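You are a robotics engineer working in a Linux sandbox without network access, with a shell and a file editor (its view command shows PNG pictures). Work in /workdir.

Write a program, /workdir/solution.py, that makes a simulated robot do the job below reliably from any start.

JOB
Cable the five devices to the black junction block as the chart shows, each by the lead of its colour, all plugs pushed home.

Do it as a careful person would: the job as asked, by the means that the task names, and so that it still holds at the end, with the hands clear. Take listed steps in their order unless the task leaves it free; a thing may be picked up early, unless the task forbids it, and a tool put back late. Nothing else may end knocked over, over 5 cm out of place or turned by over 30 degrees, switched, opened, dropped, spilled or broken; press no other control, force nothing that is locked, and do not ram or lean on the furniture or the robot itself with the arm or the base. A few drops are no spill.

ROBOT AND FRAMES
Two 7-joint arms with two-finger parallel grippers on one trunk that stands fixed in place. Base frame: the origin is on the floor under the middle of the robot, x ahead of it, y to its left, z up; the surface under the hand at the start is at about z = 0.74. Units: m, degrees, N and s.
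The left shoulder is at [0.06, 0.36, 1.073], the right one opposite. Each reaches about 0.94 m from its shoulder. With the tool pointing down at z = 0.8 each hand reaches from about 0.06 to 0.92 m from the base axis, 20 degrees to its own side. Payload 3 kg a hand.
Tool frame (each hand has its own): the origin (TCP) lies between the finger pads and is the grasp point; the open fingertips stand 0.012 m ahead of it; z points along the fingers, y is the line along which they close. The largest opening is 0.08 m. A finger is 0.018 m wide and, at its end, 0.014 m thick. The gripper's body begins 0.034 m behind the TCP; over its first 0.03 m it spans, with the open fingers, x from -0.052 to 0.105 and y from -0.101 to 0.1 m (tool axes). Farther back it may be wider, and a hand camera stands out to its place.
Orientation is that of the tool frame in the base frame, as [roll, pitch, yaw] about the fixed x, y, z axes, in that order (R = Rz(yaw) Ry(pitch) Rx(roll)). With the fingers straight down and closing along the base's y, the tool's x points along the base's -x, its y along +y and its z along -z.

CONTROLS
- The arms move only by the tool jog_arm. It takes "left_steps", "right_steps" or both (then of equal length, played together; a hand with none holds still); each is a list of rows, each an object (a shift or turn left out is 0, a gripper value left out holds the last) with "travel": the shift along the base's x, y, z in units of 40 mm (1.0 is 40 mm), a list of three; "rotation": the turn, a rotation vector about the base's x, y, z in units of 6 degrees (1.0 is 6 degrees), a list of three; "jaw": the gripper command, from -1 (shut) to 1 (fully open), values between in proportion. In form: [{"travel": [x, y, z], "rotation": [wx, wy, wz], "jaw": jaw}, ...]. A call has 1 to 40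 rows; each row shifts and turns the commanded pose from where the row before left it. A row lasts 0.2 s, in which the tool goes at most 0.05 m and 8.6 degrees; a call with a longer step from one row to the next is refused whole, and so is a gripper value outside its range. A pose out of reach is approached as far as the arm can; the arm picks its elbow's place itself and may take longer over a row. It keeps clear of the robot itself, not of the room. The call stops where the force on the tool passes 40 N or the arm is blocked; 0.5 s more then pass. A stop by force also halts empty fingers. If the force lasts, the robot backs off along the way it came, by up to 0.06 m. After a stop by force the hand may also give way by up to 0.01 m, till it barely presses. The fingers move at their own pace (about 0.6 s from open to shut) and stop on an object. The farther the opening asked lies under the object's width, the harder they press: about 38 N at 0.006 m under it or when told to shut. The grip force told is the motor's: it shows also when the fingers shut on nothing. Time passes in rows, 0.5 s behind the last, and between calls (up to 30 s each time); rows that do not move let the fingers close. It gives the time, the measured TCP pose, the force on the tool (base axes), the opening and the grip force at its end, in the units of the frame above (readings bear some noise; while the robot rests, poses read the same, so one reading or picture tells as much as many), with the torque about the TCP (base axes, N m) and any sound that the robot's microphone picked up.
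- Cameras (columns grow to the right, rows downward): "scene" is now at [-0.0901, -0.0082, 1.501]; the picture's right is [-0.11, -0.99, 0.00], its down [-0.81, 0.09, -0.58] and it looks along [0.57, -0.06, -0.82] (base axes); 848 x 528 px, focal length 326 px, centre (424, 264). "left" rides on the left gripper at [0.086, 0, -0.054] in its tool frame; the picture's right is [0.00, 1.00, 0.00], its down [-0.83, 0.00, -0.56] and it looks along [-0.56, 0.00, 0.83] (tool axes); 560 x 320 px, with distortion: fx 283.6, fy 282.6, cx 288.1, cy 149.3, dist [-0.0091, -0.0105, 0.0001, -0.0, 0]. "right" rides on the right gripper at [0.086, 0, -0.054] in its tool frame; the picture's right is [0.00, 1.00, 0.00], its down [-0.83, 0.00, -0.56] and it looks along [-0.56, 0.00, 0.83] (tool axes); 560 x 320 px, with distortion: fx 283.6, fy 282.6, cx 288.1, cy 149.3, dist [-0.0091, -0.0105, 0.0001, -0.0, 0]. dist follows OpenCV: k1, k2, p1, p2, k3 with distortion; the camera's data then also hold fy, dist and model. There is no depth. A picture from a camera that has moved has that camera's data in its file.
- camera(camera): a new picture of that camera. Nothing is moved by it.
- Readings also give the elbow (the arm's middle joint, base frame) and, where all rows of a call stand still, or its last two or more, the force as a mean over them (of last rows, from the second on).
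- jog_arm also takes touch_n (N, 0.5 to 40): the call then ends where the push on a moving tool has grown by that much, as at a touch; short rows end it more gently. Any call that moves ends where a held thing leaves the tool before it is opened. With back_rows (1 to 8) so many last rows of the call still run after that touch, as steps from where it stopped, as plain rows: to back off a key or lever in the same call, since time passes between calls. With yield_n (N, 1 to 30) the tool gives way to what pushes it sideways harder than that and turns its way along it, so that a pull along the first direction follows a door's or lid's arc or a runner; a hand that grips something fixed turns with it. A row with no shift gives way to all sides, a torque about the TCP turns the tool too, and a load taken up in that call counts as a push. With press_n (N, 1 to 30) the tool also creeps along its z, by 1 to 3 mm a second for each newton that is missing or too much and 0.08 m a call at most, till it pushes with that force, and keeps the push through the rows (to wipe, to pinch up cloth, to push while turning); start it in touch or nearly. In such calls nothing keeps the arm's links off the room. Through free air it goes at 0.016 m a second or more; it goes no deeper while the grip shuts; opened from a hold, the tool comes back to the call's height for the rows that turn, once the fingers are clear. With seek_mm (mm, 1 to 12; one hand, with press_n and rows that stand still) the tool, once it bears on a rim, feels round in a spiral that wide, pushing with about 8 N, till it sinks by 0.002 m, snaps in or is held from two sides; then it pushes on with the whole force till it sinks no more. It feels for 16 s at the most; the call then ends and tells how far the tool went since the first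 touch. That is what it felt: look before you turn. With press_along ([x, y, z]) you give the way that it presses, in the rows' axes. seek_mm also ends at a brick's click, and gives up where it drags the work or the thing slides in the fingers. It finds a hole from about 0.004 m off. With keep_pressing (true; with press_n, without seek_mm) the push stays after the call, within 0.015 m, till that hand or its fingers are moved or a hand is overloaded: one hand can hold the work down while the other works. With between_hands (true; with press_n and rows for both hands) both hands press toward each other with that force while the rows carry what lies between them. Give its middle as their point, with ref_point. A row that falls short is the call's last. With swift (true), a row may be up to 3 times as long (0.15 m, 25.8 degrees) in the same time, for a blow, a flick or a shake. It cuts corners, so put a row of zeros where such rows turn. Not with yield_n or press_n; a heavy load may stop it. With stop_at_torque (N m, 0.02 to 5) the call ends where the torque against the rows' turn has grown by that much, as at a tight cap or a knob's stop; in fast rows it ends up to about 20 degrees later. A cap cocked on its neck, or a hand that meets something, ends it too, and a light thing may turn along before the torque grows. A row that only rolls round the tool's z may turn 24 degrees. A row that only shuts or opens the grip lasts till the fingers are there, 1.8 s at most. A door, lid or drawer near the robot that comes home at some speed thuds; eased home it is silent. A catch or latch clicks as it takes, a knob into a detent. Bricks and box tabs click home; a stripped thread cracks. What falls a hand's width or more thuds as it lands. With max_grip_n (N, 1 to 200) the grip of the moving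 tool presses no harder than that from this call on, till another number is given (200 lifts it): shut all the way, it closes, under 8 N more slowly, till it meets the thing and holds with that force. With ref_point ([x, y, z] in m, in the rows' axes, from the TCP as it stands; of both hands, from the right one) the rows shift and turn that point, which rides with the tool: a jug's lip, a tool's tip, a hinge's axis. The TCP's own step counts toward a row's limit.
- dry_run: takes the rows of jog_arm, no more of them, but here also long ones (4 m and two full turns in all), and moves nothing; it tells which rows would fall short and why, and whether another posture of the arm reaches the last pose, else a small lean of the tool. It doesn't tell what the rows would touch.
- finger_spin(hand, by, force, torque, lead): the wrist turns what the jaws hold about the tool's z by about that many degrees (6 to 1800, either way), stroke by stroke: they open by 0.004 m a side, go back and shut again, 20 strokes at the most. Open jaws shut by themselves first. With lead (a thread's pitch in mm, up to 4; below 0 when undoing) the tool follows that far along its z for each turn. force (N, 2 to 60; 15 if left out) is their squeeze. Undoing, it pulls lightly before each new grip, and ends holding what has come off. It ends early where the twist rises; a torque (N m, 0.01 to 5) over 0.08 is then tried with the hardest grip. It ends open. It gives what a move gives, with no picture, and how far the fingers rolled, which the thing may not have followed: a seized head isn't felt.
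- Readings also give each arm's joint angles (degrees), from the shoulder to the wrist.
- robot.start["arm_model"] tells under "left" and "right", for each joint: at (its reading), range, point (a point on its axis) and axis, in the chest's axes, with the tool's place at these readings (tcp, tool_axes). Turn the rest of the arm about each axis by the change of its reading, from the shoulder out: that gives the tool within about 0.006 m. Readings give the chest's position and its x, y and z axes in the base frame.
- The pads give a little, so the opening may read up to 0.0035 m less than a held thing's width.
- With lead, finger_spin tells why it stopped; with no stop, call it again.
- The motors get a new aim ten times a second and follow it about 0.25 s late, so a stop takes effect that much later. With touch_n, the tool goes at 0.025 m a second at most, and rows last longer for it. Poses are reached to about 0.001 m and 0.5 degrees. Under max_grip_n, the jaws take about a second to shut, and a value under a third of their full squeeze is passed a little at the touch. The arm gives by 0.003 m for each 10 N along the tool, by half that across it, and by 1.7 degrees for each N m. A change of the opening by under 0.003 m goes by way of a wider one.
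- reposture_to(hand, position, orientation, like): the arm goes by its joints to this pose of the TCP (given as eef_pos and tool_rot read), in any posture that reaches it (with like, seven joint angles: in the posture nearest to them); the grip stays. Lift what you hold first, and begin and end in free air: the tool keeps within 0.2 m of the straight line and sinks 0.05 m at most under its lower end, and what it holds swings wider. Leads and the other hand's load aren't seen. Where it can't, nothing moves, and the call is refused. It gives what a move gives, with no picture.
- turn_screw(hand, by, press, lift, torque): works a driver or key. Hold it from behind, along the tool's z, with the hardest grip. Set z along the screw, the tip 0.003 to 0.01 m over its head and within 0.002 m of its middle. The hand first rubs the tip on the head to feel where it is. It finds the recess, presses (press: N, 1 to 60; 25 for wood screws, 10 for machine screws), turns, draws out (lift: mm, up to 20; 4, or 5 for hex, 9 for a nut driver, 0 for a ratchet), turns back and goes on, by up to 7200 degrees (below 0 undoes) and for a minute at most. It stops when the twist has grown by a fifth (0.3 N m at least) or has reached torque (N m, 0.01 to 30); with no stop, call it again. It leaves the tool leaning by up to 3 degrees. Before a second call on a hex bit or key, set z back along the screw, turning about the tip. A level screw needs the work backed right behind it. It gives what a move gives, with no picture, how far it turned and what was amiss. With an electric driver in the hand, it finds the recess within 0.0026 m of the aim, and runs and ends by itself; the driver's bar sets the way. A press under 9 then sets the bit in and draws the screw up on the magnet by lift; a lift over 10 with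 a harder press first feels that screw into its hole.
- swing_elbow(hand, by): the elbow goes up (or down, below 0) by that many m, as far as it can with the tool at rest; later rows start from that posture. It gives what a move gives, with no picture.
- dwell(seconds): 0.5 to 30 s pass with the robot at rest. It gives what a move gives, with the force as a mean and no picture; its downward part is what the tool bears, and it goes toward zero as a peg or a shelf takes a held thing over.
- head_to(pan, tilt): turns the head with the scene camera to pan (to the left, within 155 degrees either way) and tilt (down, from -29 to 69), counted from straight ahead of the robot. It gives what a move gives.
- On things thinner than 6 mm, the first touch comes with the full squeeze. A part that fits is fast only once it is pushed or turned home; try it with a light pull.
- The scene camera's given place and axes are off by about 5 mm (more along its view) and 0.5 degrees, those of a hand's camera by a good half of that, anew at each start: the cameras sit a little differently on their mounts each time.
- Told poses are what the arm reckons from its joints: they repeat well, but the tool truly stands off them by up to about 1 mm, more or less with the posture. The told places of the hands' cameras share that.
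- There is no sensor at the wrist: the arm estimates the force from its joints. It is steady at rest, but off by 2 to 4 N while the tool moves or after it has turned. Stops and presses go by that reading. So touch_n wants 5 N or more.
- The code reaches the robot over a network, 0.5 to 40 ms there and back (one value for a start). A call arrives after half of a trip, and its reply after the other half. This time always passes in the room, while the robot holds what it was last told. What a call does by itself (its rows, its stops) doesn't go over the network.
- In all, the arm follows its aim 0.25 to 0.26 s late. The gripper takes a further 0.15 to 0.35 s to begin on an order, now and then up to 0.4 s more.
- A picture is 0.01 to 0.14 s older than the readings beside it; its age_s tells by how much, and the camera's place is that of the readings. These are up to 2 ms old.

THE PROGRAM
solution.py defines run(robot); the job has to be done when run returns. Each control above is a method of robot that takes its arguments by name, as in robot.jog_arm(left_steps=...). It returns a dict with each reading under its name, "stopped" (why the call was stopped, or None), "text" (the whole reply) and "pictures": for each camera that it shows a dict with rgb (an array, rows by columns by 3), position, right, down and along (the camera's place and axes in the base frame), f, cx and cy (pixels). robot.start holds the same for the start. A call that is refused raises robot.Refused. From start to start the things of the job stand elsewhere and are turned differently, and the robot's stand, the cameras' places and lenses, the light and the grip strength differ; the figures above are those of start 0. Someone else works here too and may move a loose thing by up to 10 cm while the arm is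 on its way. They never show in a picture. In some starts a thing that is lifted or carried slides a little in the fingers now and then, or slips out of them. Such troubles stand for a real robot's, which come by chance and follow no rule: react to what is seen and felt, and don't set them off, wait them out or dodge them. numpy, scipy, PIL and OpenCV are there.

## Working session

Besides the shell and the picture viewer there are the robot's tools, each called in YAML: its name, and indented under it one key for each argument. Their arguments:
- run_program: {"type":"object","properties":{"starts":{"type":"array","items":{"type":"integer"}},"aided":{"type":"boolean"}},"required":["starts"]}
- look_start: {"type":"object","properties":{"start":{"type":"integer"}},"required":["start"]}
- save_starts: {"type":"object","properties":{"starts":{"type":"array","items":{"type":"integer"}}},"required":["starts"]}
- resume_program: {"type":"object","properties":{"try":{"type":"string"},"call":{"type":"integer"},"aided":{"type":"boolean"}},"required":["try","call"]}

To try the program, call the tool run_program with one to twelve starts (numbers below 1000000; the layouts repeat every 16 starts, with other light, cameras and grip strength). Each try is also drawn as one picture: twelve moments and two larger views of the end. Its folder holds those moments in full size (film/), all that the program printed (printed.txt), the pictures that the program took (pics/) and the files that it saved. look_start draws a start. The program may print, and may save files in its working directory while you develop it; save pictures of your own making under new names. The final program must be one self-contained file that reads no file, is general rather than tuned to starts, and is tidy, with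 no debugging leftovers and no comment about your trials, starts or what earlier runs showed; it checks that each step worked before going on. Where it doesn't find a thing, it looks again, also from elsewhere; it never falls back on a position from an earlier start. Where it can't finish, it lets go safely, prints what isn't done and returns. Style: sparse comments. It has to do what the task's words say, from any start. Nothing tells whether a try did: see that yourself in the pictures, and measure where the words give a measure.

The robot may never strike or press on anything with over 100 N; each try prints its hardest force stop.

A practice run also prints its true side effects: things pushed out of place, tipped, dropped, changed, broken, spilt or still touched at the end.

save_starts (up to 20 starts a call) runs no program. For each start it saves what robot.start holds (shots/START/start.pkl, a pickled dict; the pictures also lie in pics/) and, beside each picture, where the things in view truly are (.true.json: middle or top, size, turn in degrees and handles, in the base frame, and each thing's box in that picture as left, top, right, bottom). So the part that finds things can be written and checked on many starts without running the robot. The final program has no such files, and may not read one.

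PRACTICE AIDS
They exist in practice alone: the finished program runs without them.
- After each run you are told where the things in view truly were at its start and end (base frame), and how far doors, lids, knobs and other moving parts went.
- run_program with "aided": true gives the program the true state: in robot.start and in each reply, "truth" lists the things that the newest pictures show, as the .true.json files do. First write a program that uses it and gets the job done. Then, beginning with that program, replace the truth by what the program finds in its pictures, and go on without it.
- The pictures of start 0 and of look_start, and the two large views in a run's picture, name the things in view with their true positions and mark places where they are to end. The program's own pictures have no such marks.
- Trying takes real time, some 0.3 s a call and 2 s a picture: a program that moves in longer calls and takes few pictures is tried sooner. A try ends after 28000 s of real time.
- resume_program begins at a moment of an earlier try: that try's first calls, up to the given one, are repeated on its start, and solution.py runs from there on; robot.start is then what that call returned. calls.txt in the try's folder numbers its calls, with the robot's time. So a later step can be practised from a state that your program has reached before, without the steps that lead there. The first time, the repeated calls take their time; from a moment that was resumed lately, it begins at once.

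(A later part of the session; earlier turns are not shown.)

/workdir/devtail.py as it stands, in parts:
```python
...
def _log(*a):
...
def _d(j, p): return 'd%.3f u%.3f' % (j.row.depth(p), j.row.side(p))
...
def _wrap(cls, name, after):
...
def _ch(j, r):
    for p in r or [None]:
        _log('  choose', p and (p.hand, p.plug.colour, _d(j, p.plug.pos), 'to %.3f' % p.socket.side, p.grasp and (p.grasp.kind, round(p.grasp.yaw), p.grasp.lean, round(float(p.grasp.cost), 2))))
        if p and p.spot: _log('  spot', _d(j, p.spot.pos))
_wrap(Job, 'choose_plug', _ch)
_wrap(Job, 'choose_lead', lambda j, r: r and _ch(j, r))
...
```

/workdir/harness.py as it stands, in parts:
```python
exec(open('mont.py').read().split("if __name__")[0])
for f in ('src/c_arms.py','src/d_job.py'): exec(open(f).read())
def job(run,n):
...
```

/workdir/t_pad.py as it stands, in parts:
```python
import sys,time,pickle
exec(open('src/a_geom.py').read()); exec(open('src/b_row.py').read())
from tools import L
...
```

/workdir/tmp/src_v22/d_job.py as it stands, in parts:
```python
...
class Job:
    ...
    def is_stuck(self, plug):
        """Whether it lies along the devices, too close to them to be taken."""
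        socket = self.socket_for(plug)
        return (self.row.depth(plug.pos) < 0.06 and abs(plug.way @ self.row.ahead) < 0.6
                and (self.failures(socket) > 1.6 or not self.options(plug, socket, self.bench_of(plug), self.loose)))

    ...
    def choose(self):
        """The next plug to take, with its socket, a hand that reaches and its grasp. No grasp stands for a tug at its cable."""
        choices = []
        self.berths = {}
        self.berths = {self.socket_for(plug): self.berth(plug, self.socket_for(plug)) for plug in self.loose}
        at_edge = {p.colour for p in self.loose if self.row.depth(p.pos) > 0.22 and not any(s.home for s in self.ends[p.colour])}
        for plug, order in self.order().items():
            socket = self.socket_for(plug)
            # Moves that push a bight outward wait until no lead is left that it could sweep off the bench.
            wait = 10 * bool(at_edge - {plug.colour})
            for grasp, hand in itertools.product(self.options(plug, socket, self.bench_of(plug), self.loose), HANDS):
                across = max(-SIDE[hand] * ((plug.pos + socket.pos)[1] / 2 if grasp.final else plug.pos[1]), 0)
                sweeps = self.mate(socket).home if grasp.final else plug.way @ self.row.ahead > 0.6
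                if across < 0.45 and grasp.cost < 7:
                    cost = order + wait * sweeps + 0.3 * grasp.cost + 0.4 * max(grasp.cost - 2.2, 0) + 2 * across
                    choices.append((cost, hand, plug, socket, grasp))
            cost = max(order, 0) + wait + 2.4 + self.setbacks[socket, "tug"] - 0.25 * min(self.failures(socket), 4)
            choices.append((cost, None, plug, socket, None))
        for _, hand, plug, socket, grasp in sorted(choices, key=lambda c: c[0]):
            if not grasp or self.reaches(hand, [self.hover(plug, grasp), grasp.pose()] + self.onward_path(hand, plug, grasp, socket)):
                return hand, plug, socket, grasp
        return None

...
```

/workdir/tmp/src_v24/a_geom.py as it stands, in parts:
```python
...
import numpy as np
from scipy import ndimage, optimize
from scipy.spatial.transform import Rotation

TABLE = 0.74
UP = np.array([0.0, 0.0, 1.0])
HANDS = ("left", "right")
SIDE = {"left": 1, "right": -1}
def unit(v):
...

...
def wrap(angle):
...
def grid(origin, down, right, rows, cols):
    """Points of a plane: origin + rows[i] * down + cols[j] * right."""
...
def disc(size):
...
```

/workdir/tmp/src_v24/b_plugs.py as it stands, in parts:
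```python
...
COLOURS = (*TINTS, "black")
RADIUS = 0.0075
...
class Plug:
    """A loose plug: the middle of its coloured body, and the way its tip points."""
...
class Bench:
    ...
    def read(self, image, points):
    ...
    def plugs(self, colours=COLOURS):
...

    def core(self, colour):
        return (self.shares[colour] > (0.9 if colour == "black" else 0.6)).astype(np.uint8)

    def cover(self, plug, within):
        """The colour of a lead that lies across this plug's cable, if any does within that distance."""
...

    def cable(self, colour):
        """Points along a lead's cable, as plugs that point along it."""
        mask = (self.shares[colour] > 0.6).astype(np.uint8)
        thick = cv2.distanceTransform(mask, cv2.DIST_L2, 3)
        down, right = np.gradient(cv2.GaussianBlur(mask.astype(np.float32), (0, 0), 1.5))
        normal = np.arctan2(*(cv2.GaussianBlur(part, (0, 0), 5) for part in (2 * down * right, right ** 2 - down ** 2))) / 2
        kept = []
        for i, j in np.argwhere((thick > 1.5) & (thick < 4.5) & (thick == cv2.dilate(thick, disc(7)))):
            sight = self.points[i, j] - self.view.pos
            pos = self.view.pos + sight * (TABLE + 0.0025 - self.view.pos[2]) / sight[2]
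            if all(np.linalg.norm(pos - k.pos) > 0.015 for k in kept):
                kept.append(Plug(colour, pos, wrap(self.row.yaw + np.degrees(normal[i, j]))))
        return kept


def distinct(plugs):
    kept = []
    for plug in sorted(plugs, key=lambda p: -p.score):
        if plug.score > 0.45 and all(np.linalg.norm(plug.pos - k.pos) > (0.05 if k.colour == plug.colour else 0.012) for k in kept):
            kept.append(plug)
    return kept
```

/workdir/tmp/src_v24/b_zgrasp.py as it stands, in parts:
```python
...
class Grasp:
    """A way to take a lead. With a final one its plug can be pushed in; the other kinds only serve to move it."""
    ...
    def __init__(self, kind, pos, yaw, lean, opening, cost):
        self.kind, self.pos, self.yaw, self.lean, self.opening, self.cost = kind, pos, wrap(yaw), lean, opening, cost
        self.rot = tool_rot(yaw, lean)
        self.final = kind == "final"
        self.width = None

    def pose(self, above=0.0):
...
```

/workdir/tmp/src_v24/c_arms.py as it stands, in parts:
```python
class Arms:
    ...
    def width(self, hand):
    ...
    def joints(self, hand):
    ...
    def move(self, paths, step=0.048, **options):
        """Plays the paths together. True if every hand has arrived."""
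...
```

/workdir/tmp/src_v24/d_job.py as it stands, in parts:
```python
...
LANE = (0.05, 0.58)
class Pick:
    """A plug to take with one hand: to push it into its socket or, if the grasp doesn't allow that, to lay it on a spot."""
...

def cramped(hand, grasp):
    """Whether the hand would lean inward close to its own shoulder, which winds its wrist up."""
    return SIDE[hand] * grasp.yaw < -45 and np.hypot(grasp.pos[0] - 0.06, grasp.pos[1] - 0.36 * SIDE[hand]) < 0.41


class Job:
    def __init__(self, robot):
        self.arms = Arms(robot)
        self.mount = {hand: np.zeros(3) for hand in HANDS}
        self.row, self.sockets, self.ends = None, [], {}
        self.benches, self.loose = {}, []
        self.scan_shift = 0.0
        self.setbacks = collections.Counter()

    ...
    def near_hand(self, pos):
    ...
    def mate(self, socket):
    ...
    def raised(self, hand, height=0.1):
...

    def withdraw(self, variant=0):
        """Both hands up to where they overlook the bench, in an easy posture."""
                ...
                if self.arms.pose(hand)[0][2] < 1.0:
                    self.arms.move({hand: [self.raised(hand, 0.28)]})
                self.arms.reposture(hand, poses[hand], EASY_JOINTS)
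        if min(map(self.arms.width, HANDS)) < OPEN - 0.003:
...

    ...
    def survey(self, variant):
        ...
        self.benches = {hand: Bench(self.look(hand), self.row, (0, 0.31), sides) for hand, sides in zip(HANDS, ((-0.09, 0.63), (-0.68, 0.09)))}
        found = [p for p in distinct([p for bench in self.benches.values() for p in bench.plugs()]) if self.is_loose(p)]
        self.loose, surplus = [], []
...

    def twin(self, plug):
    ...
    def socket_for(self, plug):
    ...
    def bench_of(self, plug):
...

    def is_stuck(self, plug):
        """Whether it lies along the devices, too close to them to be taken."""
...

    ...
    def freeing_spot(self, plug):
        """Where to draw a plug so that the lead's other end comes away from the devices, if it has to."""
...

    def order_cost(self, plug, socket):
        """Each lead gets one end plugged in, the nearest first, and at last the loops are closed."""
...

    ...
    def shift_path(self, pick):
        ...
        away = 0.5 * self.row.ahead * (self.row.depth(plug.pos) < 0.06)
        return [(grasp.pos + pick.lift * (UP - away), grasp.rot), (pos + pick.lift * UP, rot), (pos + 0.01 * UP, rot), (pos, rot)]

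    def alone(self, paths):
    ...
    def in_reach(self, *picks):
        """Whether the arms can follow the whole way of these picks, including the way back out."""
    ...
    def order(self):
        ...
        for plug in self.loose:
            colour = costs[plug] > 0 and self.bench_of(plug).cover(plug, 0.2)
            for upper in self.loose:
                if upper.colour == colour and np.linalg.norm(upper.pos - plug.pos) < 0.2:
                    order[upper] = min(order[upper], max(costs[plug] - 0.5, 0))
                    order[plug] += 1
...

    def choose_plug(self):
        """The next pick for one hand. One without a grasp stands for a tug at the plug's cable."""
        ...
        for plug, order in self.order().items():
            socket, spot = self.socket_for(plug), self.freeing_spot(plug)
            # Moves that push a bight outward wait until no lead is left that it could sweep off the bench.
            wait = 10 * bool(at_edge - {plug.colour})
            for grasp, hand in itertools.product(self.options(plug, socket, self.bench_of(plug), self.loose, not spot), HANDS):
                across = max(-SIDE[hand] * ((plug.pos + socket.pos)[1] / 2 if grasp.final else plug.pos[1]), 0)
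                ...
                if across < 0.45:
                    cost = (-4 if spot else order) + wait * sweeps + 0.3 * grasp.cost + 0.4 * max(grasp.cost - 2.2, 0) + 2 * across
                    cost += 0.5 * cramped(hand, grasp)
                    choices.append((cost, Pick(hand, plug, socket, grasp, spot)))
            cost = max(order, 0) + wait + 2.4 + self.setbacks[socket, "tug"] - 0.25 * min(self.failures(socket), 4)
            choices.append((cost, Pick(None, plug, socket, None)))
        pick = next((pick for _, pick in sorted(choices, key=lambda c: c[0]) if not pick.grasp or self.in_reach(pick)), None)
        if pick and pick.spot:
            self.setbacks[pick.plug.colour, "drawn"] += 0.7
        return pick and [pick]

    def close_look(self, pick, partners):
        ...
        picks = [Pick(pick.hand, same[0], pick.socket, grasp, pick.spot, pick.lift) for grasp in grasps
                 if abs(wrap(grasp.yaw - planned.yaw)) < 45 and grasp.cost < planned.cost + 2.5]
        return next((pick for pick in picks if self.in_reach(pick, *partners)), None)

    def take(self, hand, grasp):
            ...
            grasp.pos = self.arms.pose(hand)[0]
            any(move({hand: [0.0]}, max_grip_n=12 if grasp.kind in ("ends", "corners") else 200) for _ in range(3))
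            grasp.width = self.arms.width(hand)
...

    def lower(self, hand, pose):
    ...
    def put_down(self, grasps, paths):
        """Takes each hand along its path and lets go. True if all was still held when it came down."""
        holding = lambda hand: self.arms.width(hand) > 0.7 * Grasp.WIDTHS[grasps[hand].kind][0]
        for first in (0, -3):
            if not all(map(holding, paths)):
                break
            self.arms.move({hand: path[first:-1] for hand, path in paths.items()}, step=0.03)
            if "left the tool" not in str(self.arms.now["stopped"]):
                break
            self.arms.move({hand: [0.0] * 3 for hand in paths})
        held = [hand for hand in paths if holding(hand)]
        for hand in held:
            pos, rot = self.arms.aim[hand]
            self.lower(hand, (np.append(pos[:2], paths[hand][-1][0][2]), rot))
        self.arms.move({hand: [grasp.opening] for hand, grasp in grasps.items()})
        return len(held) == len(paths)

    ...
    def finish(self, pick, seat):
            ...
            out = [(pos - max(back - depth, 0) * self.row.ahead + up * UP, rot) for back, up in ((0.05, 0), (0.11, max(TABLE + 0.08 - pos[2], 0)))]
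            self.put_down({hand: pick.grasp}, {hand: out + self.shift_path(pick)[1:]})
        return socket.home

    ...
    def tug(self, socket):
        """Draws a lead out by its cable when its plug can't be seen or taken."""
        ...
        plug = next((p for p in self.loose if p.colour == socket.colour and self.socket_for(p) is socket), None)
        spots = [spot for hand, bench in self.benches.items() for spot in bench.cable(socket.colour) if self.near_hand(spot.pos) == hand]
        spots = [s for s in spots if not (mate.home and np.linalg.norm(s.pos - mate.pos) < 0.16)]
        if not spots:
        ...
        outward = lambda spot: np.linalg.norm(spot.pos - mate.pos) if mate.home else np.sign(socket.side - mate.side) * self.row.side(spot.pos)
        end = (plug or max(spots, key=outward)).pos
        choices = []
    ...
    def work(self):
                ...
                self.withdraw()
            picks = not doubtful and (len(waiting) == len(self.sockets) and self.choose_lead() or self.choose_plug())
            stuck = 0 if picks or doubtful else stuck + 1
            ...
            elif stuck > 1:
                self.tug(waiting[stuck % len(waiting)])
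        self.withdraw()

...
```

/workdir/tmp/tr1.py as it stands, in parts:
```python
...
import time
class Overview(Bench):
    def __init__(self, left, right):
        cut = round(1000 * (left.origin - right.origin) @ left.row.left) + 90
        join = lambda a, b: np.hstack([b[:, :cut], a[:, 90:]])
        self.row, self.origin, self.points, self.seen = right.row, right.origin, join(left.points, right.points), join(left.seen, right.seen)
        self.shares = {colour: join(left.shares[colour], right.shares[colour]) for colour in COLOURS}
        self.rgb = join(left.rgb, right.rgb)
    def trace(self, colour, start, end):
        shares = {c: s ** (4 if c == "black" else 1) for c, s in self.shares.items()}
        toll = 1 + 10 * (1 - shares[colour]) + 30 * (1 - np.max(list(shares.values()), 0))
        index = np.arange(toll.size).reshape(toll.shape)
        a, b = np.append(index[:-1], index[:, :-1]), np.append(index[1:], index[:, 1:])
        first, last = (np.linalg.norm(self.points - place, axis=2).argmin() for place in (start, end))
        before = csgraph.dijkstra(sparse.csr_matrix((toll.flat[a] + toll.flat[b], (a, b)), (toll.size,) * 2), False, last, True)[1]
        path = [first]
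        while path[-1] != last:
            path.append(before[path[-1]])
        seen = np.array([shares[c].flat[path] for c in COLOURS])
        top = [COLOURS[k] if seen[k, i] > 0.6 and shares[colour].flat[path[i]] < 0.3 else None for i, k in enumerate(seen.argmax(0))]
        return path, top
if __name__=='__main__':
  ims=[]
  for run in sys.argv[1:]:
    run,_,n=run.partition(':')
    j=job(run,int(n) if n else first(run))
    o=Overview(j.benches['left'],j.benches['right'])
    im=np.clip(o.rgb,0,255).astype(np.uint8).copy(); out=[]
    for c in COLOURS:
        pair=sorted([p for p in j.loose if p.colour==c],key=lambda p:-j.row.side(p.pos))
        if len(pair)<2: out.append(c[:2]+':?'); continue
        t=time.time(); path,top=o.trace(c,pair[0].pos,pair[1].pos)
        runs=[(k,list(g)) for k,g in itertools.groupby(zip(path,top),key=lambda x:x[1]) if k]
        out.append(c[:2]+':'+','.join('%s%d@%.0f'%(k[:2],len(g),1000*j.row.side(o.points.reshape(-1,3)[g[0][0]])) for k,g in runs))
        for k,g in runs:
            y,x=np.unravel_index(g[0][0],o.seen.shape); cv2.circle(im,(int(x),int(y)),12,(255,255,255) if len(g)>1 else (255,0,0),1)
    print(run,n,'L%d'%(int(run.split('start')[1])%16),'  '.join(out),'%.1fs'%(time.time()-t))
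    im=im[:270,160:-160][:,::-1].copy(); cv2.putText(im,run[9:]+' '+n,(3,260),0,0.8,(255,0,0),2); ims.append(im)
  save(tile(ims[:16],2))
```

View /workdir/tmp/a.png

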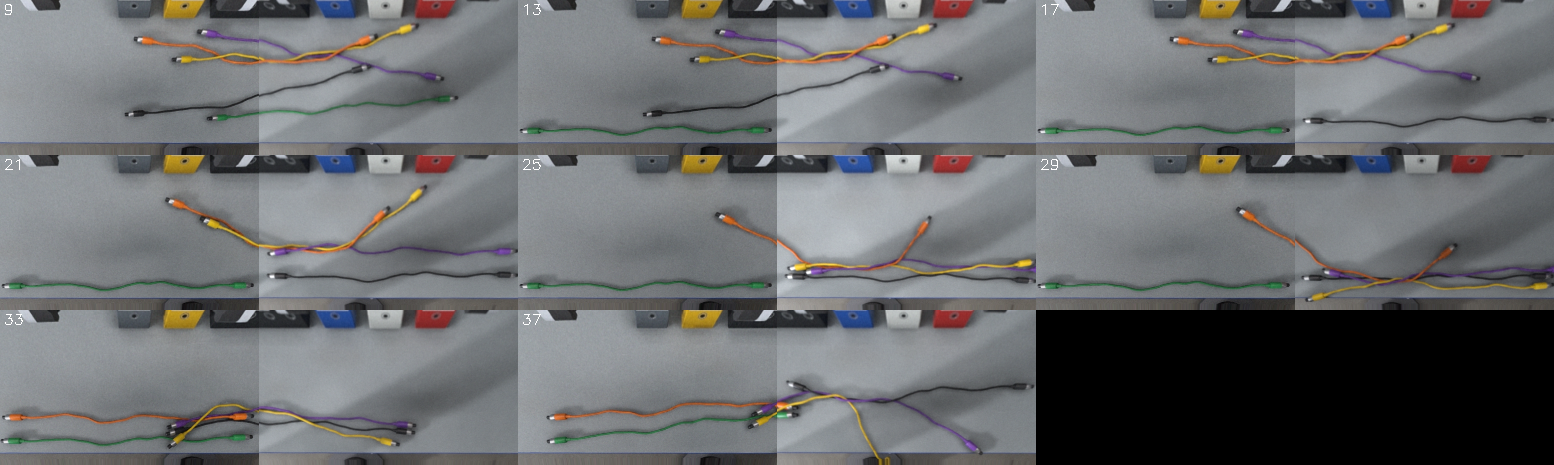

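```bash
cd /workdir; python - <<'E'
import re
def sub(f,a,b,n=1):
    s=open(f).read(); assert s.count(a)>=1,(f,a[:60]); open(f,'w').write(s.replace(a,b,n))
def cut(f,start,end,new):
    s=open(f).read(); i=s.index(start); j=s.index(end,i); open(f,'w').write(s[:i]+new+s[j:])
sub('src/a_geom.py','from scipy import ndimage, optimize\nfrom scipy.spatial.transform import Rotation','from scipy import ndimage, optimize, sparse\nfrom scipy.sparse import csgraph\nfrom scipy.spatial.transform import Rotation')
P='src/b_plugs.py'
cut(P,'    def core(self, colour):','    def cable(self, colour):','')
sub(P,'''def distinct(plugs):''','''class Overview(Bench):
    """Both hands' benches joined at the middle, for following whole leads."""

    def __init__(self, left, right):
        self.row, self.origin = right.row, right.origin
        start, end = (round(-1000 * self.row.side(bench.origin)) for bench in (left, right))
        join = lambda a, b: np.hstack([b[:, :end], a[:, start:]])
        self.points = join(left.points, right.points)
        self.shares = {colour: join(left.shares[colour], right.shares[colour]) for colour in COLOURS}
        self.shares["black"] **= 4

    def covers(self, plug, goal):
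        """The leads that lie across the cable from this plug to that place, each with its distance from the plug."""
        shares, points = np.array([self.shares[colour].ravel() for colour in COLOURS]), self.points.reshape(-1, 3)
        own = shares[COLOURS.index(plug.colour)]
        toll = 1 + 10 * (1 - own) + 30 * (1 - shares.max(0))
        index = np.arange(len(points)).reshape(self.points.shape[:2])
        a, b = np.append(index[:-1], index[:, :-1]), np.append(index[1:], index[:, 1:])
        first, last = (np.linalg.norm(points - place, axis=1).argmin() for place in (plug.pos, goal))
        onward = csgraph.dijkstra(sparse.csr_matrix((toll[a] + toll[b], (a, b)), (len(points),) * 2), False, last, True)[1]
        path, found = [first], {}
        while path[-1] != last:
            path.append(onward[path[-1]])
        for upper, stretch in itertools.groupby(path, lambda i: COLOURS[shares[:, i].argmax()] if shares[:, i].max() > 0.6 and own[i] < 0.3 else None):
            stretch = list(stretch)
            if upper and len(stretch) > 3:
                found.setdefault(upper, np.linalg.norm(points[stretch[0]] - plug.pos))
        return found

    def room(self, own):
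        """How far each place is from all leads but those with these plugs."""
        others = set(COLOURS) - {plug.colour for plug in own}
        taken = np.any([cv2.erode((self.shares[colour] > 0.62).astype(np.uint8), disc(3)) for colour in others], 0)
        for plug in own:
            taken &= np.linalg.norm(self.points - plug.pos - 0.024 * plug.way, axis=2) > 0.016
        return np.minimum(cv2.distanceTransform((~taken).astype(np.uint8), cv2.DIST_L2, 3) / 1000, 0.1)


def distinct(plugs):''')
J='src/d_job.py'
sub(J,'''def cramped(hand, grasp):
    """Whether the hand would lean inward close to its own shoulder, which winds its wrist up."""
    return SIDE[hand] * grasp.yaw < -45 and np.hypot(grasp.pos[0] - 0.06, grasp.pos[1] - 0.36 * SIDE[hand]) < 0.41
''','''def from_shoulder(hand, pos):
    return (pos - [0.06, 0.36 * SIDE[hand], 0]) * [1, 1, 0]


def cramped(hand, grasp):
    """Whether the hand would lean inward close to its own shoulder, which winds its wrist up."""
    return SIDE[hand] * grasp.yaw < -45 and np.linalg.norm(from_shoulder(hand, grasp.pos)) < 0.41


def roomy(hand, pos):
    """That place, or the nearest one for which the arm needn't fold up entirely."""
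    offset = from_shoulder(hand, pos)
    return pos + max(0.29 - np.linalg.norm(offset), 0) * unit(offset)
''')
sub(J,'self.benches, self.loose = {}, []','self.benches, self.overview, self.loose = {}, None, []')
sub(J,'''                    self.arms.move({hand: [self.raised(hand, 0.28)]})
''','''                    self.climb(hand)
''')
sub(J,'''    def withdraw(self, variant=0):''','''    def climb(self, hand):
        """Brings a hand above the devices. With its wrist bent back it only gets there if the fingers tip forward."""
        pos, rot = self.raised(hand, 0.33)
        tip = Rotation.from_euler("y", -40 * (self.arms.joints(hand)[5] < -25), degrees=True).as_matrix()
        self.arms.move({hand: [(pos, tip @ rot)]})

    def withdraw(self, variant=0):''')
sub(J,'''        found = [p for p in distinct(''','''        self.overview = Overview(*self.benches.values())
        found = [p for p in distinct(''')
cut(J,'    def is_stuck(self, plug):','    def order_cost(self','''    def unseen(self):
        """The open sockets whose plugs weren't found."""
        return [s for s in self.sockets if not s.home and s not in map(self.socket_for, self.loose)]

    def cable(self, colour):
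        return [spot for hand, bench in self.benches.items() for spot in bench.cable(colour) if self.near_hand(spot.pos) == hand]

    def lane(self, own, wish, start, end):
        """The depth near `wish` where other leads leave room from side `start` to `end`, and a cost if it is tight."""
        depths = np.arange(0.125, 0.261, 0.005)
        lanes = grid(self.row.at(0, 0, TABLE + RADIUS), -self.row.ahead, self.row.left, depths, np.linspace(start, end, 100))
        room = self.overview.read(self.overview.room(own), lanes).min(1)
        off = depths - min(wish, 0.235)
        best = np.argmin(np.maximum(-off, 3 * off) + 4 * np.maximum(0.045 - room, 0) + 10 * np.maximum(0.022 - room, 0))
        return depths[best], 60 * max(0.022 - room[best], 0)

    def lay(self, hand, plug, depth, side, lift):
        """A pick, as yet without a grasp, that lays a plug along the row, pointing to that hand's side."""
        return Pick(hand, plug, self.socket_for(plug), None, Plug(plug.colour, self.row.at(depth, side, TABLE + RADIUS), self.row.yaw + 90 * SIDE[hand]), lift)

    def pull(self, hand, plug, own, side):
        """A plan to slide a lead along the bench by one plug."""
        depth, tight = self.lane(own, self.row.depth(plug.pos) + 0.02, side - 0.56 * SIDE[hand], side)
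        return tight, [self.lay(hand, plug, depth, side, 0.03)]

    def sorting_plans(self):
        """Costs and picks that bring a lead toward a lane of its own on its device's side.

        Leads that are plugged in from where they lie would hook together and end up taut.
        """
        pairs = {p.colour: (p, self.twin(p)) for p in self.loose if self.twin(p) and self.row.side(p.pos) > self.row.side(self.twin(p).pos)}
        above = {colour: set(self.overview.covers(left, right.pos)) for colour, (left, right) in pairs.items()}
        for _ in pairs:
            above = {colour: upper.union(*(above.get(c, ()) for c in upper)) for colour, upper in above.items()}
        for colour, pair in pairs.items():
            way = np.sign(self.ends[colour][0].side)
            depths, sides = np.array([self.row.depth(p.pos) for p in pair]), sorted(way * np.array(LANE), reverse=True)
            in_place = all(abs(self.row.side(p.pos) - side) < 0.06 for p, side in zip(pair, sides)) and 0.11 < min(depths) and max(depths) < 0.28
            if self.setbacks[colour, "lane"] >= 4 or (in_place and not any(colour in upper for upper in above.values())):
                continue
            base = 0.5 * self.setbacks[colour, "lane"] - depths.sum()
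            loaded = base + 4 * len(above[colour] - {colour})
            depth, tight = self.lane(pair, depths.mean() + 0.07, way * (LANE[0] - 0.03), way * LANE[1])
            yield loaded + tight + 1.5 * (max(depths) > 0.25), [self.lay(hand, p, depth, side, 0.06) for hand, p, side in zip(HANDS, pair, sides)]
            for hand, plug in zip(HANDS, pair):
                leading = SIDE[hand] == way
                side = SIDE[hand] * min(SIDE[hand] * self.row.side(plug.pos) + (1 if leading else 0.12), LANE[1])
                tight, picks = self.pull(hand, plug, pair, side)
                if np.linalg.norm(picks[0].spot.pos - plug.pos) > 0.03:
                    yield loaded + tight + (1 if leading else 3.5), picks
                yield loaded + 6 + 5 * self.row.depth(plug.pos), [Pick(None, plug, self.socket_for(plug), None)]
            # Two leads that are twisted together are pulled apart lengthwise.
            for other in above[colour] - {colour}:
                if colour in above.get(other, ()):
                    left, right = (self.pull(hand, plug, pair + pairs[other], SIDE[hand] * LANE[1]) for hand, plug in zip(HANDS, (pair[0], pairs[other][1])))
                    yield loaded - 3 - 0.5 * way + left[0] + right[0], left[1] + right[1]

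    def ways_to(self, plan, secure):
        """The three best picks within reach for a plan."""
        grasps = self.options(plan.plug, plan.socket, self.bench_of(plan.plug), self.loose, False)
        picks = (Pick(plan.hand, plan.plug, plan.socket, grasp, plan.spot, plan.lift) for grasp in grasps if not (secure and grasp.pinch))
        return list(itertools.islice(filter(self.in_reach, picks), 3))

    def choose_lead(self):
        """The next picks in sorting the leads, or None when that is done."""
        for _, plans in sorted(self.sorting_plans(), key=lambda choice: choice[0]):
            carried = plans[0].lift > 0.05
            # A pinched plug may drop out when it is lifted, which must not happen near the edge.
            options = [self.ways_to(plan, carried and self.row.depth(plan.plug.pos) > 0.2) if plan.hand else [plan] for plan in plans]
            for picks in sorted(itertools.product(*options), key=lambda both: sum(pick.grasp.cost for pick in both if pick.grasp)):
                if len(picks) == 1 or self.in_reach(*picks):
                    for colour in {pick.plug.colour for pick in picks}:
                        self.setbacks[colour, "lane"] += 0.5
                    return sorted(picks, key=lambda pick: -pick.grasp.cost if pick.grasp else 0)
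        return None

''')
sub(J,'''        return [(grasp.pos + pick.lift * (UP - away), grasp.rot), (pos + pick.lift * UP, rot), (pos + 0.01 * UP, rot), (pos, rot)]
''','''        start, end = grasp.pos + pick.lift * (UP - away), pos + pick.lift * UP
        between = [(roomy(pick.hand, start + part * (end - start)), Rotation.from_matrix([grasp.rot, rot]).mean([1 - part, part]).as_matrix())
                   for part in (0.25, 0.5, 0.75)]
        return [(start, grasp.rot), *between, (end, rot), (pos + 0.01 * UP, rot), (pos, rot)]
''')
sub(J,'out + self.shift_path(pick)[1:]','out + self.shift_path(pick)[-3:]')
sub(J,'''            colour = costs[plug] > 0 and self.bench_of(plug).cover(plug, 0.2)
            for upper in self.loose:
                if upper.colour == colour and np.linalg.norm(upper.pos - plug.pos) < 0.2:
''','''            mate = self.mate(self.socket_for(plug))
            far_end = self.row.at(0.07, mate.side, TABLE) if mate.home else (self.twin(plug) or plug).pos
            covers = self.overview.covers(plug, far_end) if costs[plug] > 0 else {}
            for upper in self.loose:
                if covers.get(upper.colour, 1) < 0.2 and np.linalg.norm(upper.pos - plug.pos) < 0.2:
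''')
sub(J,'socket, spot = self.socket_for(plug), self.freeing_spot(plug)','socket = self.socket_for(plug)')
sub(J,'self.loose, not spot), HANDS)','self.loose), HANDS)')
sub(J,'cost = (-4 if spot else order) + wait','cost = order + wait')
sub(J,'Pick(hand, plug, socket, grasp, spot)))','Pick(hand, plug, socket, grasp)))')
sub(J,'''        pick = next((pick for _, pick in sorted(choices, key=lambda c: c[0]) if not pick.grasp or self.in_reach(pick)), None)
        if pick and pick.spot:
            self.setbacks[pick.plug.colour, "drawn"] += 0.7
        return pick and [pick]
''','''        return next(([pick] for _, pick in sorted(choices, key=lambda c: c[0]) if not pick.grasp or self.in_reach(pick)), None)

    def choose(self, patient):
        """First saves a lead that hangs over the edge, then sorts the leads, then plugs them in."""
        for socket in self.unseen():
            if self.setbacks[socket, "tug"] < 3 and any(self.row.depth(spot.pos) > 0.285 for spot in self.cable(socket.colour)):
                return [Pick(None, None, socket, None)]
        if not any(s.home for s in self.sockets):
            picks = self.choose_lead()
            if picks or (patient and self.unseen()):
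                return picks
        return self.choose_plug()
''')
sub(J,'''if abs(wrap(grasp.yaw - planned.yaw)) < 45 and grasp.cost < planned.cost + 2.5]''','''if abs(wrap(grasp.yaw - planned.yaw)) < 45 and grasp.cost < planned.cost + 2.5]''')
sub(J,'max_grip_n=12 if grasp.kind in ("ends", "corners") else 200','max_grip_n=12 if grasp.pinch else 200')
sub('src/b_zgrasp.py','self.final = kind == "final"','self.final, self.pinch = kind == "final", kind in ("ends", "corners")')
cut(J,'        holding = lambda hand: self.arms.width','        self.arms.move({hand: [grasp.opening] for hand, grasp in grasps.items()})','''        holding = lambda hand: self.arms.width(hand) > 0.7 * Grasp.WIDTHS[grasps[hand].kind][0]
        if all(map(holding, paths)):
            self.arms.move({hand: path[:-1] for hand, path in paths.items()}, step=0.03)
        if "left the tool" in str(self.arms.now["stopped"]):
            self.arms.move({hand: [0.0] * 3 for hand in paths})
        held = [hand for hand in paths if holding(hand)]
        for hand in held:
            pos, rot = self.arms.aim[hand]
            pos = pos + max(self.row.depth(pos) - 0.265, 0) * self.row.ahead
            self.lower(hand, (np.append(pos[:2], paths[hand][-1][0][2]), rot))
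''')
sub(J,'''        spots = [spot for hand, bench in self.benches.items() for spot in bench.cable(socket.colour) if self.near_hand(spot.pos) == hand]
        spots = [s for s in spots if not''','''        spots = [s for s in self.cable(socket.colour) if not''')
sub(J,'end = (plug or max(spots, key=outward)).pos','end = (plug or max(spots, key=lambda spot: outward(spot) + 200 * max(self.row.depth(spot.pos) - 0.28, 0))).pos')
sub(J,'picks = not doubtful and (len(waiting) == len(self.sockets) and self.choose_lead() or self.choose_plug())','picks = not doubtful and self.choose(stuck < 4)')
sub(J,'''                self.tug(waiting[stuck % len(waiting)])''','''                sought = self.unseen() or waiting
                self.tug(sought[stuck % len(sought)])''')
E
sed -i "s/_wrap(Job, 'choose_plug', _ch)/_wrap(Job, 'choose', lambda j, r, p: _ch(j, r))/; /_wrap(Job, 'choose_lead'/d" devtail.py
python - <<'E'
s=open('/workdir/devtail.py').read()
s=s.replace("_log('  choose', p and (p.hand, p.plug.colour, _d(j, p.plug.pos),","_log('  choose', p and (p.hand, p.socket.colour, _d(j, (p.plug or p.socket).pos),")
s+="_wrap(Job, 'climb', lambda j, r, h: _log('    climbed', h, j.arms.pose(h)[0], j.arms.joints(h).round()))\n"
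open('/workdir/devtail.py','w').write(s)
E
./build.sh
cat > tmp/plans.py <<'E'
exec(open('harness.py').read())
import time
runs={}
for r in sorted(glob.glob('runs/02[234]_start*')):
    s=int(r.split('start')[1]); runs[s%16]=r[5:]
for a in sys.argv[1:] or [runs[L] for L in range(16)]:
    run,_,n=a.partition(':')
    j=job(run,int(n) if n else first(run)); t=time.time()
    plans=sorted(j.sorting_plans(),key=lambda c:c[0])
    print(a,'L%d'%(int(run.split('start')[1])%16),'%.1fs'%(time.time()-t),' | '.join('%.1f '%c+'+'.join('%s.%s>%s'%((p.hand or 'T')[0],p.plug.colour[:2],'%.0f,%.0f'%(1000*j.row.depth(p.spot.pos),1000*j.row.side(p.spot.pos)) if p.spot else '') for p in ps) for c,ps in plans[:5]))
E
python tmp/plans.py
```

```text
1367 solution.py
024_start16 L0 1.0s -0.4 l.pu>170,-50+r.pu>170,-580 | -0.3 l.or>130,580+r.or>130,50 | -0.1 l.bl>205,-50+r.bl>205,-580 | 0.1 l.ye>150,-50+r.ye>150,-580 | 0.5 l.gr>260,580
024_start1 L1 1.2s -0.4 l.bl>230,-50+r.bl>230,-580 | -0.4 l.pu>140,-50+r.pu>140,-580 | 0.4 l.or>125,580+r.ye>125,-580 | 0.5 l.gr>240,580 | 0.6 r.bl>230,-580
023_start18 L2 0.9s -0.5 l.gr>235,580+r.gr>235,50 | -0.3 l.pu>175,-50+r.pu>175,-580 | -0.2 l.bl>135,-50+r.bl>135,-580 | 0.1 l.ye>140,-50+r.ye>140,-580 | 0.5 l.gr>235,580
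024_start3 L3 1.1s -0.4 l.gr>150,580+r.gr>150,50 | -0.4 l.bl>260,-50+r.bl>260,-580 | 0.6 l.gr>150,580 | 0.8 r.bl>170,-580 | 1.7 l.or>125,580+r.ye>125,-580
024_start20 L4 1.0s -0.4 l.bl>220,-50+r.bl>220,-580 | -0.2 l.pu>140,-50+r.pu>140,-580 | 0.5 l.gr>245,580 | 0.6 r.bl>220,-580 | 0.8 r.pu>140,-580
024_start21 L5 0.9s -0.4 l.bl>230,-50+r.bl>230,-580 | -0.2 l.pu>245,-50+r.pu>245,-580 | 0.5 l.gr>260,580 | 0.6 r.bl>230,-580 | 0.7 l.or>175,580+r.or>175,50
023_start22 L6 0.9s -0.5 l.bl>260,-50+r.bl>260,-580 | 0.5 r.bl>260,-580 | 1.1 l.ye>155,-50+r.ye>155,-580 | 1.2 l.pu>125,-50+r.pu>125,-580 | 2.1 r.ye>125,-580
024_start23 L7 0.9s -0.4 l.bl>220,-50+r.bl>220,-580 | -0.3 l.pu>165,-50+r.pu>165,-580 | -0.2 l.or>125,580+r.or>125,50 | 0.5 l.gr>260,580 | 0.6 r.bl>220,-580
024_start24 L8 1.0s -0.4 l.pu>185,-50+r.pu>185,-580 | -0.2 l.or>190,580+r.or>190,50 | -0.1 l.ye>145,-50+r.ye>145,-580 | 0.5 l.gr>190,580 | 0.6 r.pu>185,-580
023_start25 L9 0.9s -0.3 l.pu>155,-50+r.pu>155,-580 | -0.1 l.or>195,580+r.or>195,50 | 0.7 r.pu>155,-580 | 0.8 r.bl>185,-580 | 0.9 l.or>195,580
024_start26 L10 0.9s -0.4 l.pu>200,-50+r.pu>200,-580 | -0.3 l.bl>125,-50+r.bl>125,-580 | -0.1 l.or>205,580+r.or>205,50 | 0.5 l.gr>235,580 | 0.6 r.pu>200,-580
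024_start27 L11 0.9s -0.4 l.bl>200,-50+r.bl>200,-580 | 0.2 l.or>190,580+r.or>190,50 | 0.5 l.gr>260,580 | 0.6 r.bl>200,-580 | 0.9 l.pu>125,-50+r.pu>125,-580
023_start28 L12 0.7s -0.2 l.or>150,580+r.or>150,50 | 0.2 l.pu>220,-50+r.pu>220,-580 | 0.6 l.gr>260,580 | 0.8 l.or>150,580 | 0.9 r.pu>135,-580
024_start29 L13 0.7s -0.5 l.gr>250,580+r.gr>250,50 | -0.3 l.bl>190,-50+r.bl>190,-580 | -0.3 l.or>145,580+r.or>145,50 | -0.1 l.ye>210,-50+r.ye>210,-580 | 0.5 l.gr>250,580
024_start30 L14 0.7s -0.4 l.bl>215,-50+r.bl>215,-580 | -0.3 l.ye>145,-50+r.ye>145,-580 | -0.1 l.or>220,580+r.or>220,50 | 0.5 l.gr>240,580 | 0.6 r.bl>215,-580
024_start31 L15 0.7s -0.4 l.bl>220,-50+r.bl>220,-580 | -0.3 l.or>150,580+r.or>150,50 | -0.1 l.pu>170,-50+r.pu>170,-580 | -0.1 l.ye>170,-50+r.ye>170,-580 | 0.5 l.gr>255,580
```

```bash
cd /workdir; cat > tmp/ed.py <<'E'
def sub(f,a,b,n=1):
    s=open(f).read(); assert s.count(a)>=1,(f,a[:60]); open(f,'w').write(s.replace(a,b,n))
def cut(f,start,end,new):
    s=open(f).read(); i=s.index(start); j=s.index(end,i); open(f,'w').write(s[:i]+new+s[j:])
J='src/d_job.py'; P='src/b_plugs.py'; G='src/b_zgrasp.py'; A='src/c_arms.py'
E
python - <<'E'
exec(open('tmp/ed.py').read())
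cut(J,'    def lane(self, own','    def lay(self','''    def lane(self, own, wish, side, start=None):
        """The depth near `wish` at which other leads leave a free way out to that side, and a cost if it is tight."""
        depths = np.arange(0.125, 0.261, 0.005)
        ends = self.row.at(depths[:, None], side, TABLE + RADIUS)
        lanes = np.linspace(ends - 0.56 * np.sign(side) * self.row.left if start is None else start, ends, 100, axis=1)
        room = self.overview.read(self.overview.room(own), lanes).min(1)
        off = depths - min(wish, 0.235)
        best = np.argmin(np.maximum(-off, 3 * off) + 4 * np.maximum(0.045 - room, 0) + 10 * np.maximum(0.022 - room, 0))
        return depths[best], 60 * max(0.022 - room[best], 0)

''')
sub(J,'self.lane(own, self.row.depth(plug.pos) + 0.02, side - 0.56 * SIDE[hand], side)','self.lane(own, self.row.depth(plug.pos) + 0.02, side, plug.pos + 0.03 * plug.way)')
sub(J,'self.lane(pair, depths.mean() + 0.07, way * (LANE[0] - 0.03), way * LANE[1])','self.lane(pair, depths.mean() + 0.07, way * LANE[1])')
sub(J,'''            loaded = base + 4 * len(above[colour] - {colour})
''','''            loaded, at_edge = base + 4 * len(above[colour] - {colour}), max(depths) > 0.24
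''')
sub(J,'tight + 1.5 * (max(depths) > 0.25),','tight + at_edge,')
sub(J,'(1 if leading else 3.5), picks','(1 - at_edge if leading else 3.5), picks')
E
./build.sh; python tmp/plans.py | cut -c1-190
```

```text
1368 solution.py
024_start16 L0 0.8s -0.5 l.gr>235,580 | -0.4 l.pu>170,-50+r.pu>170,-580 | -0.3 l.or>130,580+r.or>130,50 | -0.1 l.bl>205,-50+r.bl>205,-580 | 0.1 l.ye>150,-50+r.ye>150,-580
024_start1 L1 0.9s -0.5 l.gr>235,580 | -0.4 l.bl>230,-50+r.bl>230,-580 | -0.4 l.pu>140,-50+r.pu>140,-580 | 0.4 l.or>125,580+r.ye>125,-580 | 0.5 l.gr>240,580+r.gr>240,50
023_start18 L2 0.7s -0.5 l.gr>235,580 | -0.3 l.pu>175,-50+r.pu>175,-580 | -0.2 l.bl>135,-50+r.bl>135,-580 | 0.1 l.ye>140,-50+r.ye>140,-580 | 0.5 l.gr>235,580+r.gr>235,50
024_start3 L3 0.9s -0.4 l.bl>260,-50+r.bl>260,-580 | 0.2 l.gr>260,580 | 0.4 l.or>125,580+r.ye>125,-580 | 0.6 l.gr>150,580+r.gr>150,50 | 1.4 l.ye>125,580+r.or>125,-580
024_start20 L4 0.7s -0.5 l.gr>235,580 | -0.4 l.bl>220,-50+r.bl>220,-580 | -0.2 l.pu>140,-50+r.pu>140,-580 | 0.5 l.gr>245,580+r.gr>245,50 | 0.6 r.bl>225,-580
024_start21 L5 0.7s -0.6 l.gr>235,580 | -0.4 l.bl>230,-50+r.bl>230,-580 | -0.2 l.pu>245,-50+r.pu>245,-580 | 0.5 l.gr>260,580+r.gr>260,50 | 0.6 r.bl>230,-580
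023_start22 L6 0.7s -0.5 l.bl>260,-50+r.bl>260,-580 | 0.5 r.bl>235,-580 | 0.9 r.pu>125,-580 | 1.1 l.ye>155,-50+r.ye>155,-580 | 1.2 r.ye>125,-580
024_start23 L7 0.7s -0.5 l.gr>235,580 | -0.4 l.bl>220,-50+r.bl>220,-580 | -0.3 l.pu>165,-50+r.pu>165,-580 | -0.2 l.or>125,580+r.or>125,50 | 0.5 l.gr>260,580+r.gr>260,50
024_start24 L8 0.7s -0.5 l.gr>235,580 | -0.4 l.pu>185,-50+r.pu>185,-580 | -0.2 l.or>190,580+r.or>190,50 | -0.1 l.ye>145,-50+r.ye>145,-580 | 0.5 l.gr>190,580+r.gr>190,50
023_start25 L9 0.7s -0.5 r.bl>235,-580 | -0.3 l.pu>155,-50+r.pu>155,-580 | -0.1 l.or>195,580+r.or>195,50 | 0.7 r.pu>145,-580 | 0.8 l.bl>185,-50+r.bl>185,-580
024_start26 L10 0.8s -0.5 l.gr>235,580 | -0.4 l.pu>200,-50+r.pu>200,-580 | -0.3 l.bl>125,-50+r.bl>125,-580 | -0.1 l.or>205,580+r.or>205,50 | 0.5 l.gr>235,580+r.gr>235,50
024_start27 L11 0.7s -0.5 l.gr>235,580 | -0.4 l.bl>200,-50+r.bl>200,-580 | 0.2 l.or>190,580+r.or>190,50 | 0.5 l.gr>260,580+r.gr>260,50 | 0.6 r.bl>160,-580
023_start28 L12 0.8s -0.5 l.gr>235,580 | -0.2 l.or>150,580+r.or>150,50 | 0.2 l.pu>220,-50+r.pu>220,-580 | 0.6 l.gr>260,580+r.gr>260,50 | 0.6 r.pu>145,-580
024_start29 L13 0.8s -0.5 l.gr>235,580 | -0.3 l.bl>190,-50+r.bl>190,-580 | -0.3 l.or>145,580+r.or>145,50 | -0.1 l.ye>210,-50+r.ye>210,-580 | 0.5 l.gr>250,580+r.gr>250,50
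024_start30 L14 0.8s -0.5 l.gr>235,580 | -0.4 l.bl>215,-50+r.bl>215,-580 | -0.3 l.ye>145,-50+r.ye>145,-580 | -0.1 l.or>220,580+r.or>220,50 | 0.5 l.gr>240,580+r.gr>240,50
024_start31 L15 0.7s -0.5 l.gr>235,580 | -0.4 l.bl>220,-50+r.bl>220,-580 | -0.3 l.or>150,580+r.or>150,50 | -0.1 l.pu>170,-50+r.pu>170,-580 | -0.1 l.ye>170,-50+r.ye>170,-580
```

run_program:
  starts: [33,35]

```text
start 33: the program ran to its end; ended at 486 s after 308 calls; force stops 0; side effects: none; picture: runs/026_start33/film.png
truly, at the start (base frame, m): orange lead middle [0.493, 0.147, 0.747]; orange plug middle [0.459, 0.416, 0.747], turned 5.0 degrees; orange plug middle [0.536, -0.121, 0.747], turned 3.0 degrees; green lead middle [0.289, 0.031, 0.743]; green plug middle [0.297, 0.303, 0.747], turned 178.0 degrees; green plug middle [0.28, -0.24, 0.747], turned 178.0 degrees; purple lead middle [0.372, -0.024, 0.743]; purple plug middle [0.384, 0.248, 0.747], turned 177.0 degrees; purple plug middle [0.36, -0.296, 0.747], turned 177.0 degrees; yellow lead middle [0.488, 0.039, 0.743]; yellow plug middle [0.442, 0.304, 0.748], turned -155.0 degrees; yellow plug middle [0.514, -0.232, 0.747], turned -173.0 degrees; black lead middle [0.366, 0.163, 0.743]; black plug middle [0.389, 0.434, 0.747], turned 175.0 degrees; black plug middle [0.343, -0.109, 0.747], turned 175.0 degrees; cabling chart middle [0.833, 0.157, 0.918], turned -90.0 degrees
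truly, at the end (base frame, m): orange lead middle [0.405, 0.278, 0.762]; orange plug middle [0.537, 0.4, 0.782], turned -90.0 degrees; orange plug middle [0.537, 0.146, 0.782], turned 90.0 degrees; green lead middle [0.403, 0.172, 0.762]; green plug middle [0.537, 0.29, 0.782], turned 90.0 degrees; green plug middle [0.537, 0.054, 0.782], turned -90.0 degrees; purple lead middle [0.409, 0.052, 0.761]; purple plug middle [0.537, 0.192, 0.782], turned 90.0 degrees; purple plug middle [0.537, -0.09, 0.781], turned -90.0 degrees; yellow lead middle [0.412, -0.052, 0.759]; yellow plug middle [0.537, 0.1, 0.782], turned 90.0 degrees; yellow plug middle [0.537, -0.2, 0.782], turned -90.0 degrees; black lead middle [0.417, -0.151, 0.759]; black plug middle [0.537, 0.008, 0.782], turned 90.0 degrees; black plug middle [0.537, -0.31, 0.782], turned -90.0 degrees
time 485.8 home 10 cpu 102

start 35: the program ran to its end; ended at 934 s after 575 calls; force stops 0; side effects: none; picture: runs/026_start35/film.png
truly, at the start (base frame, m): orange lead middle [0.464, 0.106, 0.745]; orange plug middle [0.497, 0.373, 0.748], turned 171.0 degrees; orange plug middle [0.499, -0.156, 0.748], turned -156.0 degrees; green lead middle [0.335, -0.075, 0.743]; green plug middle [0.313, 0.196, 0.747], turned -175.0 degrees; green plug middle [0.358, -0.346, 0.747], turned -175.0 degrees; purple lead middle [0.463, -0.046, 0.743]; purple plug middle [0.515, 0.221, 0.748], turned 169.0 degrees; purple plug middle [0.411, -0.313, 0.748], turned 168.0 degrees; yellow lead middle [0.47, 0.011, 0.745]; yellow plug middle [0.452, 0.281, 0.748], turned -179.0 degrees; yellow plug middle [0.526, -0.253, 0.748], turned -162.0 degrees; black lead middle [0.363, 0.125, 0.745];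 black plug middle [0.322, 0.394, 0.747], turned -175.0 degrees; black plug middle [0.429, -0.138, 0.747], turned -166.0 degrees; cabling chart middle [0.813, -0.038, 0.918], turned -99.0 degrees
truly, at the end (base frame, m): orange lead middle [0.405, 0.274, 0.759]; orange plug middle [0.537, 0.4, 0.782], turned 91.0 degrees; orange plug middle [0.537, 0.146, 0.782], turned -90.0 degrees; green lead middle [0.403, 0.172, 0.761]; green plug middle [0.537, 0.29, 0.782], turned 90.0 degrees; green plug middle [0.537, 0.054, 0.782], turned -90.0 degrees; purple lead middle [0.409, 0.049, 0.76]; purple plug middle [0.537, 0.192, 0.782], turned 90.0 degrees; purple plug middle [0.537, -0.09, 0.782], turned -90.0 degrees; yellow lead middle [0.414, -0.048, 0.762]; yellow plug middle [0.537, 0.1, 0.782], turned -90.0 degrees; yellow plug middle [0.537, -0.2, 0.782], turned 90.0 degrees; black lead middle [0.421, -0.158, 0.758]; black plug middle [0.537, 0.008, 0.782], turned 90.0 degrees; black plug middle [0.537, -0.31, 0.782], turned -89.0 degrees
time 933.8 home 10 cpu 155
```

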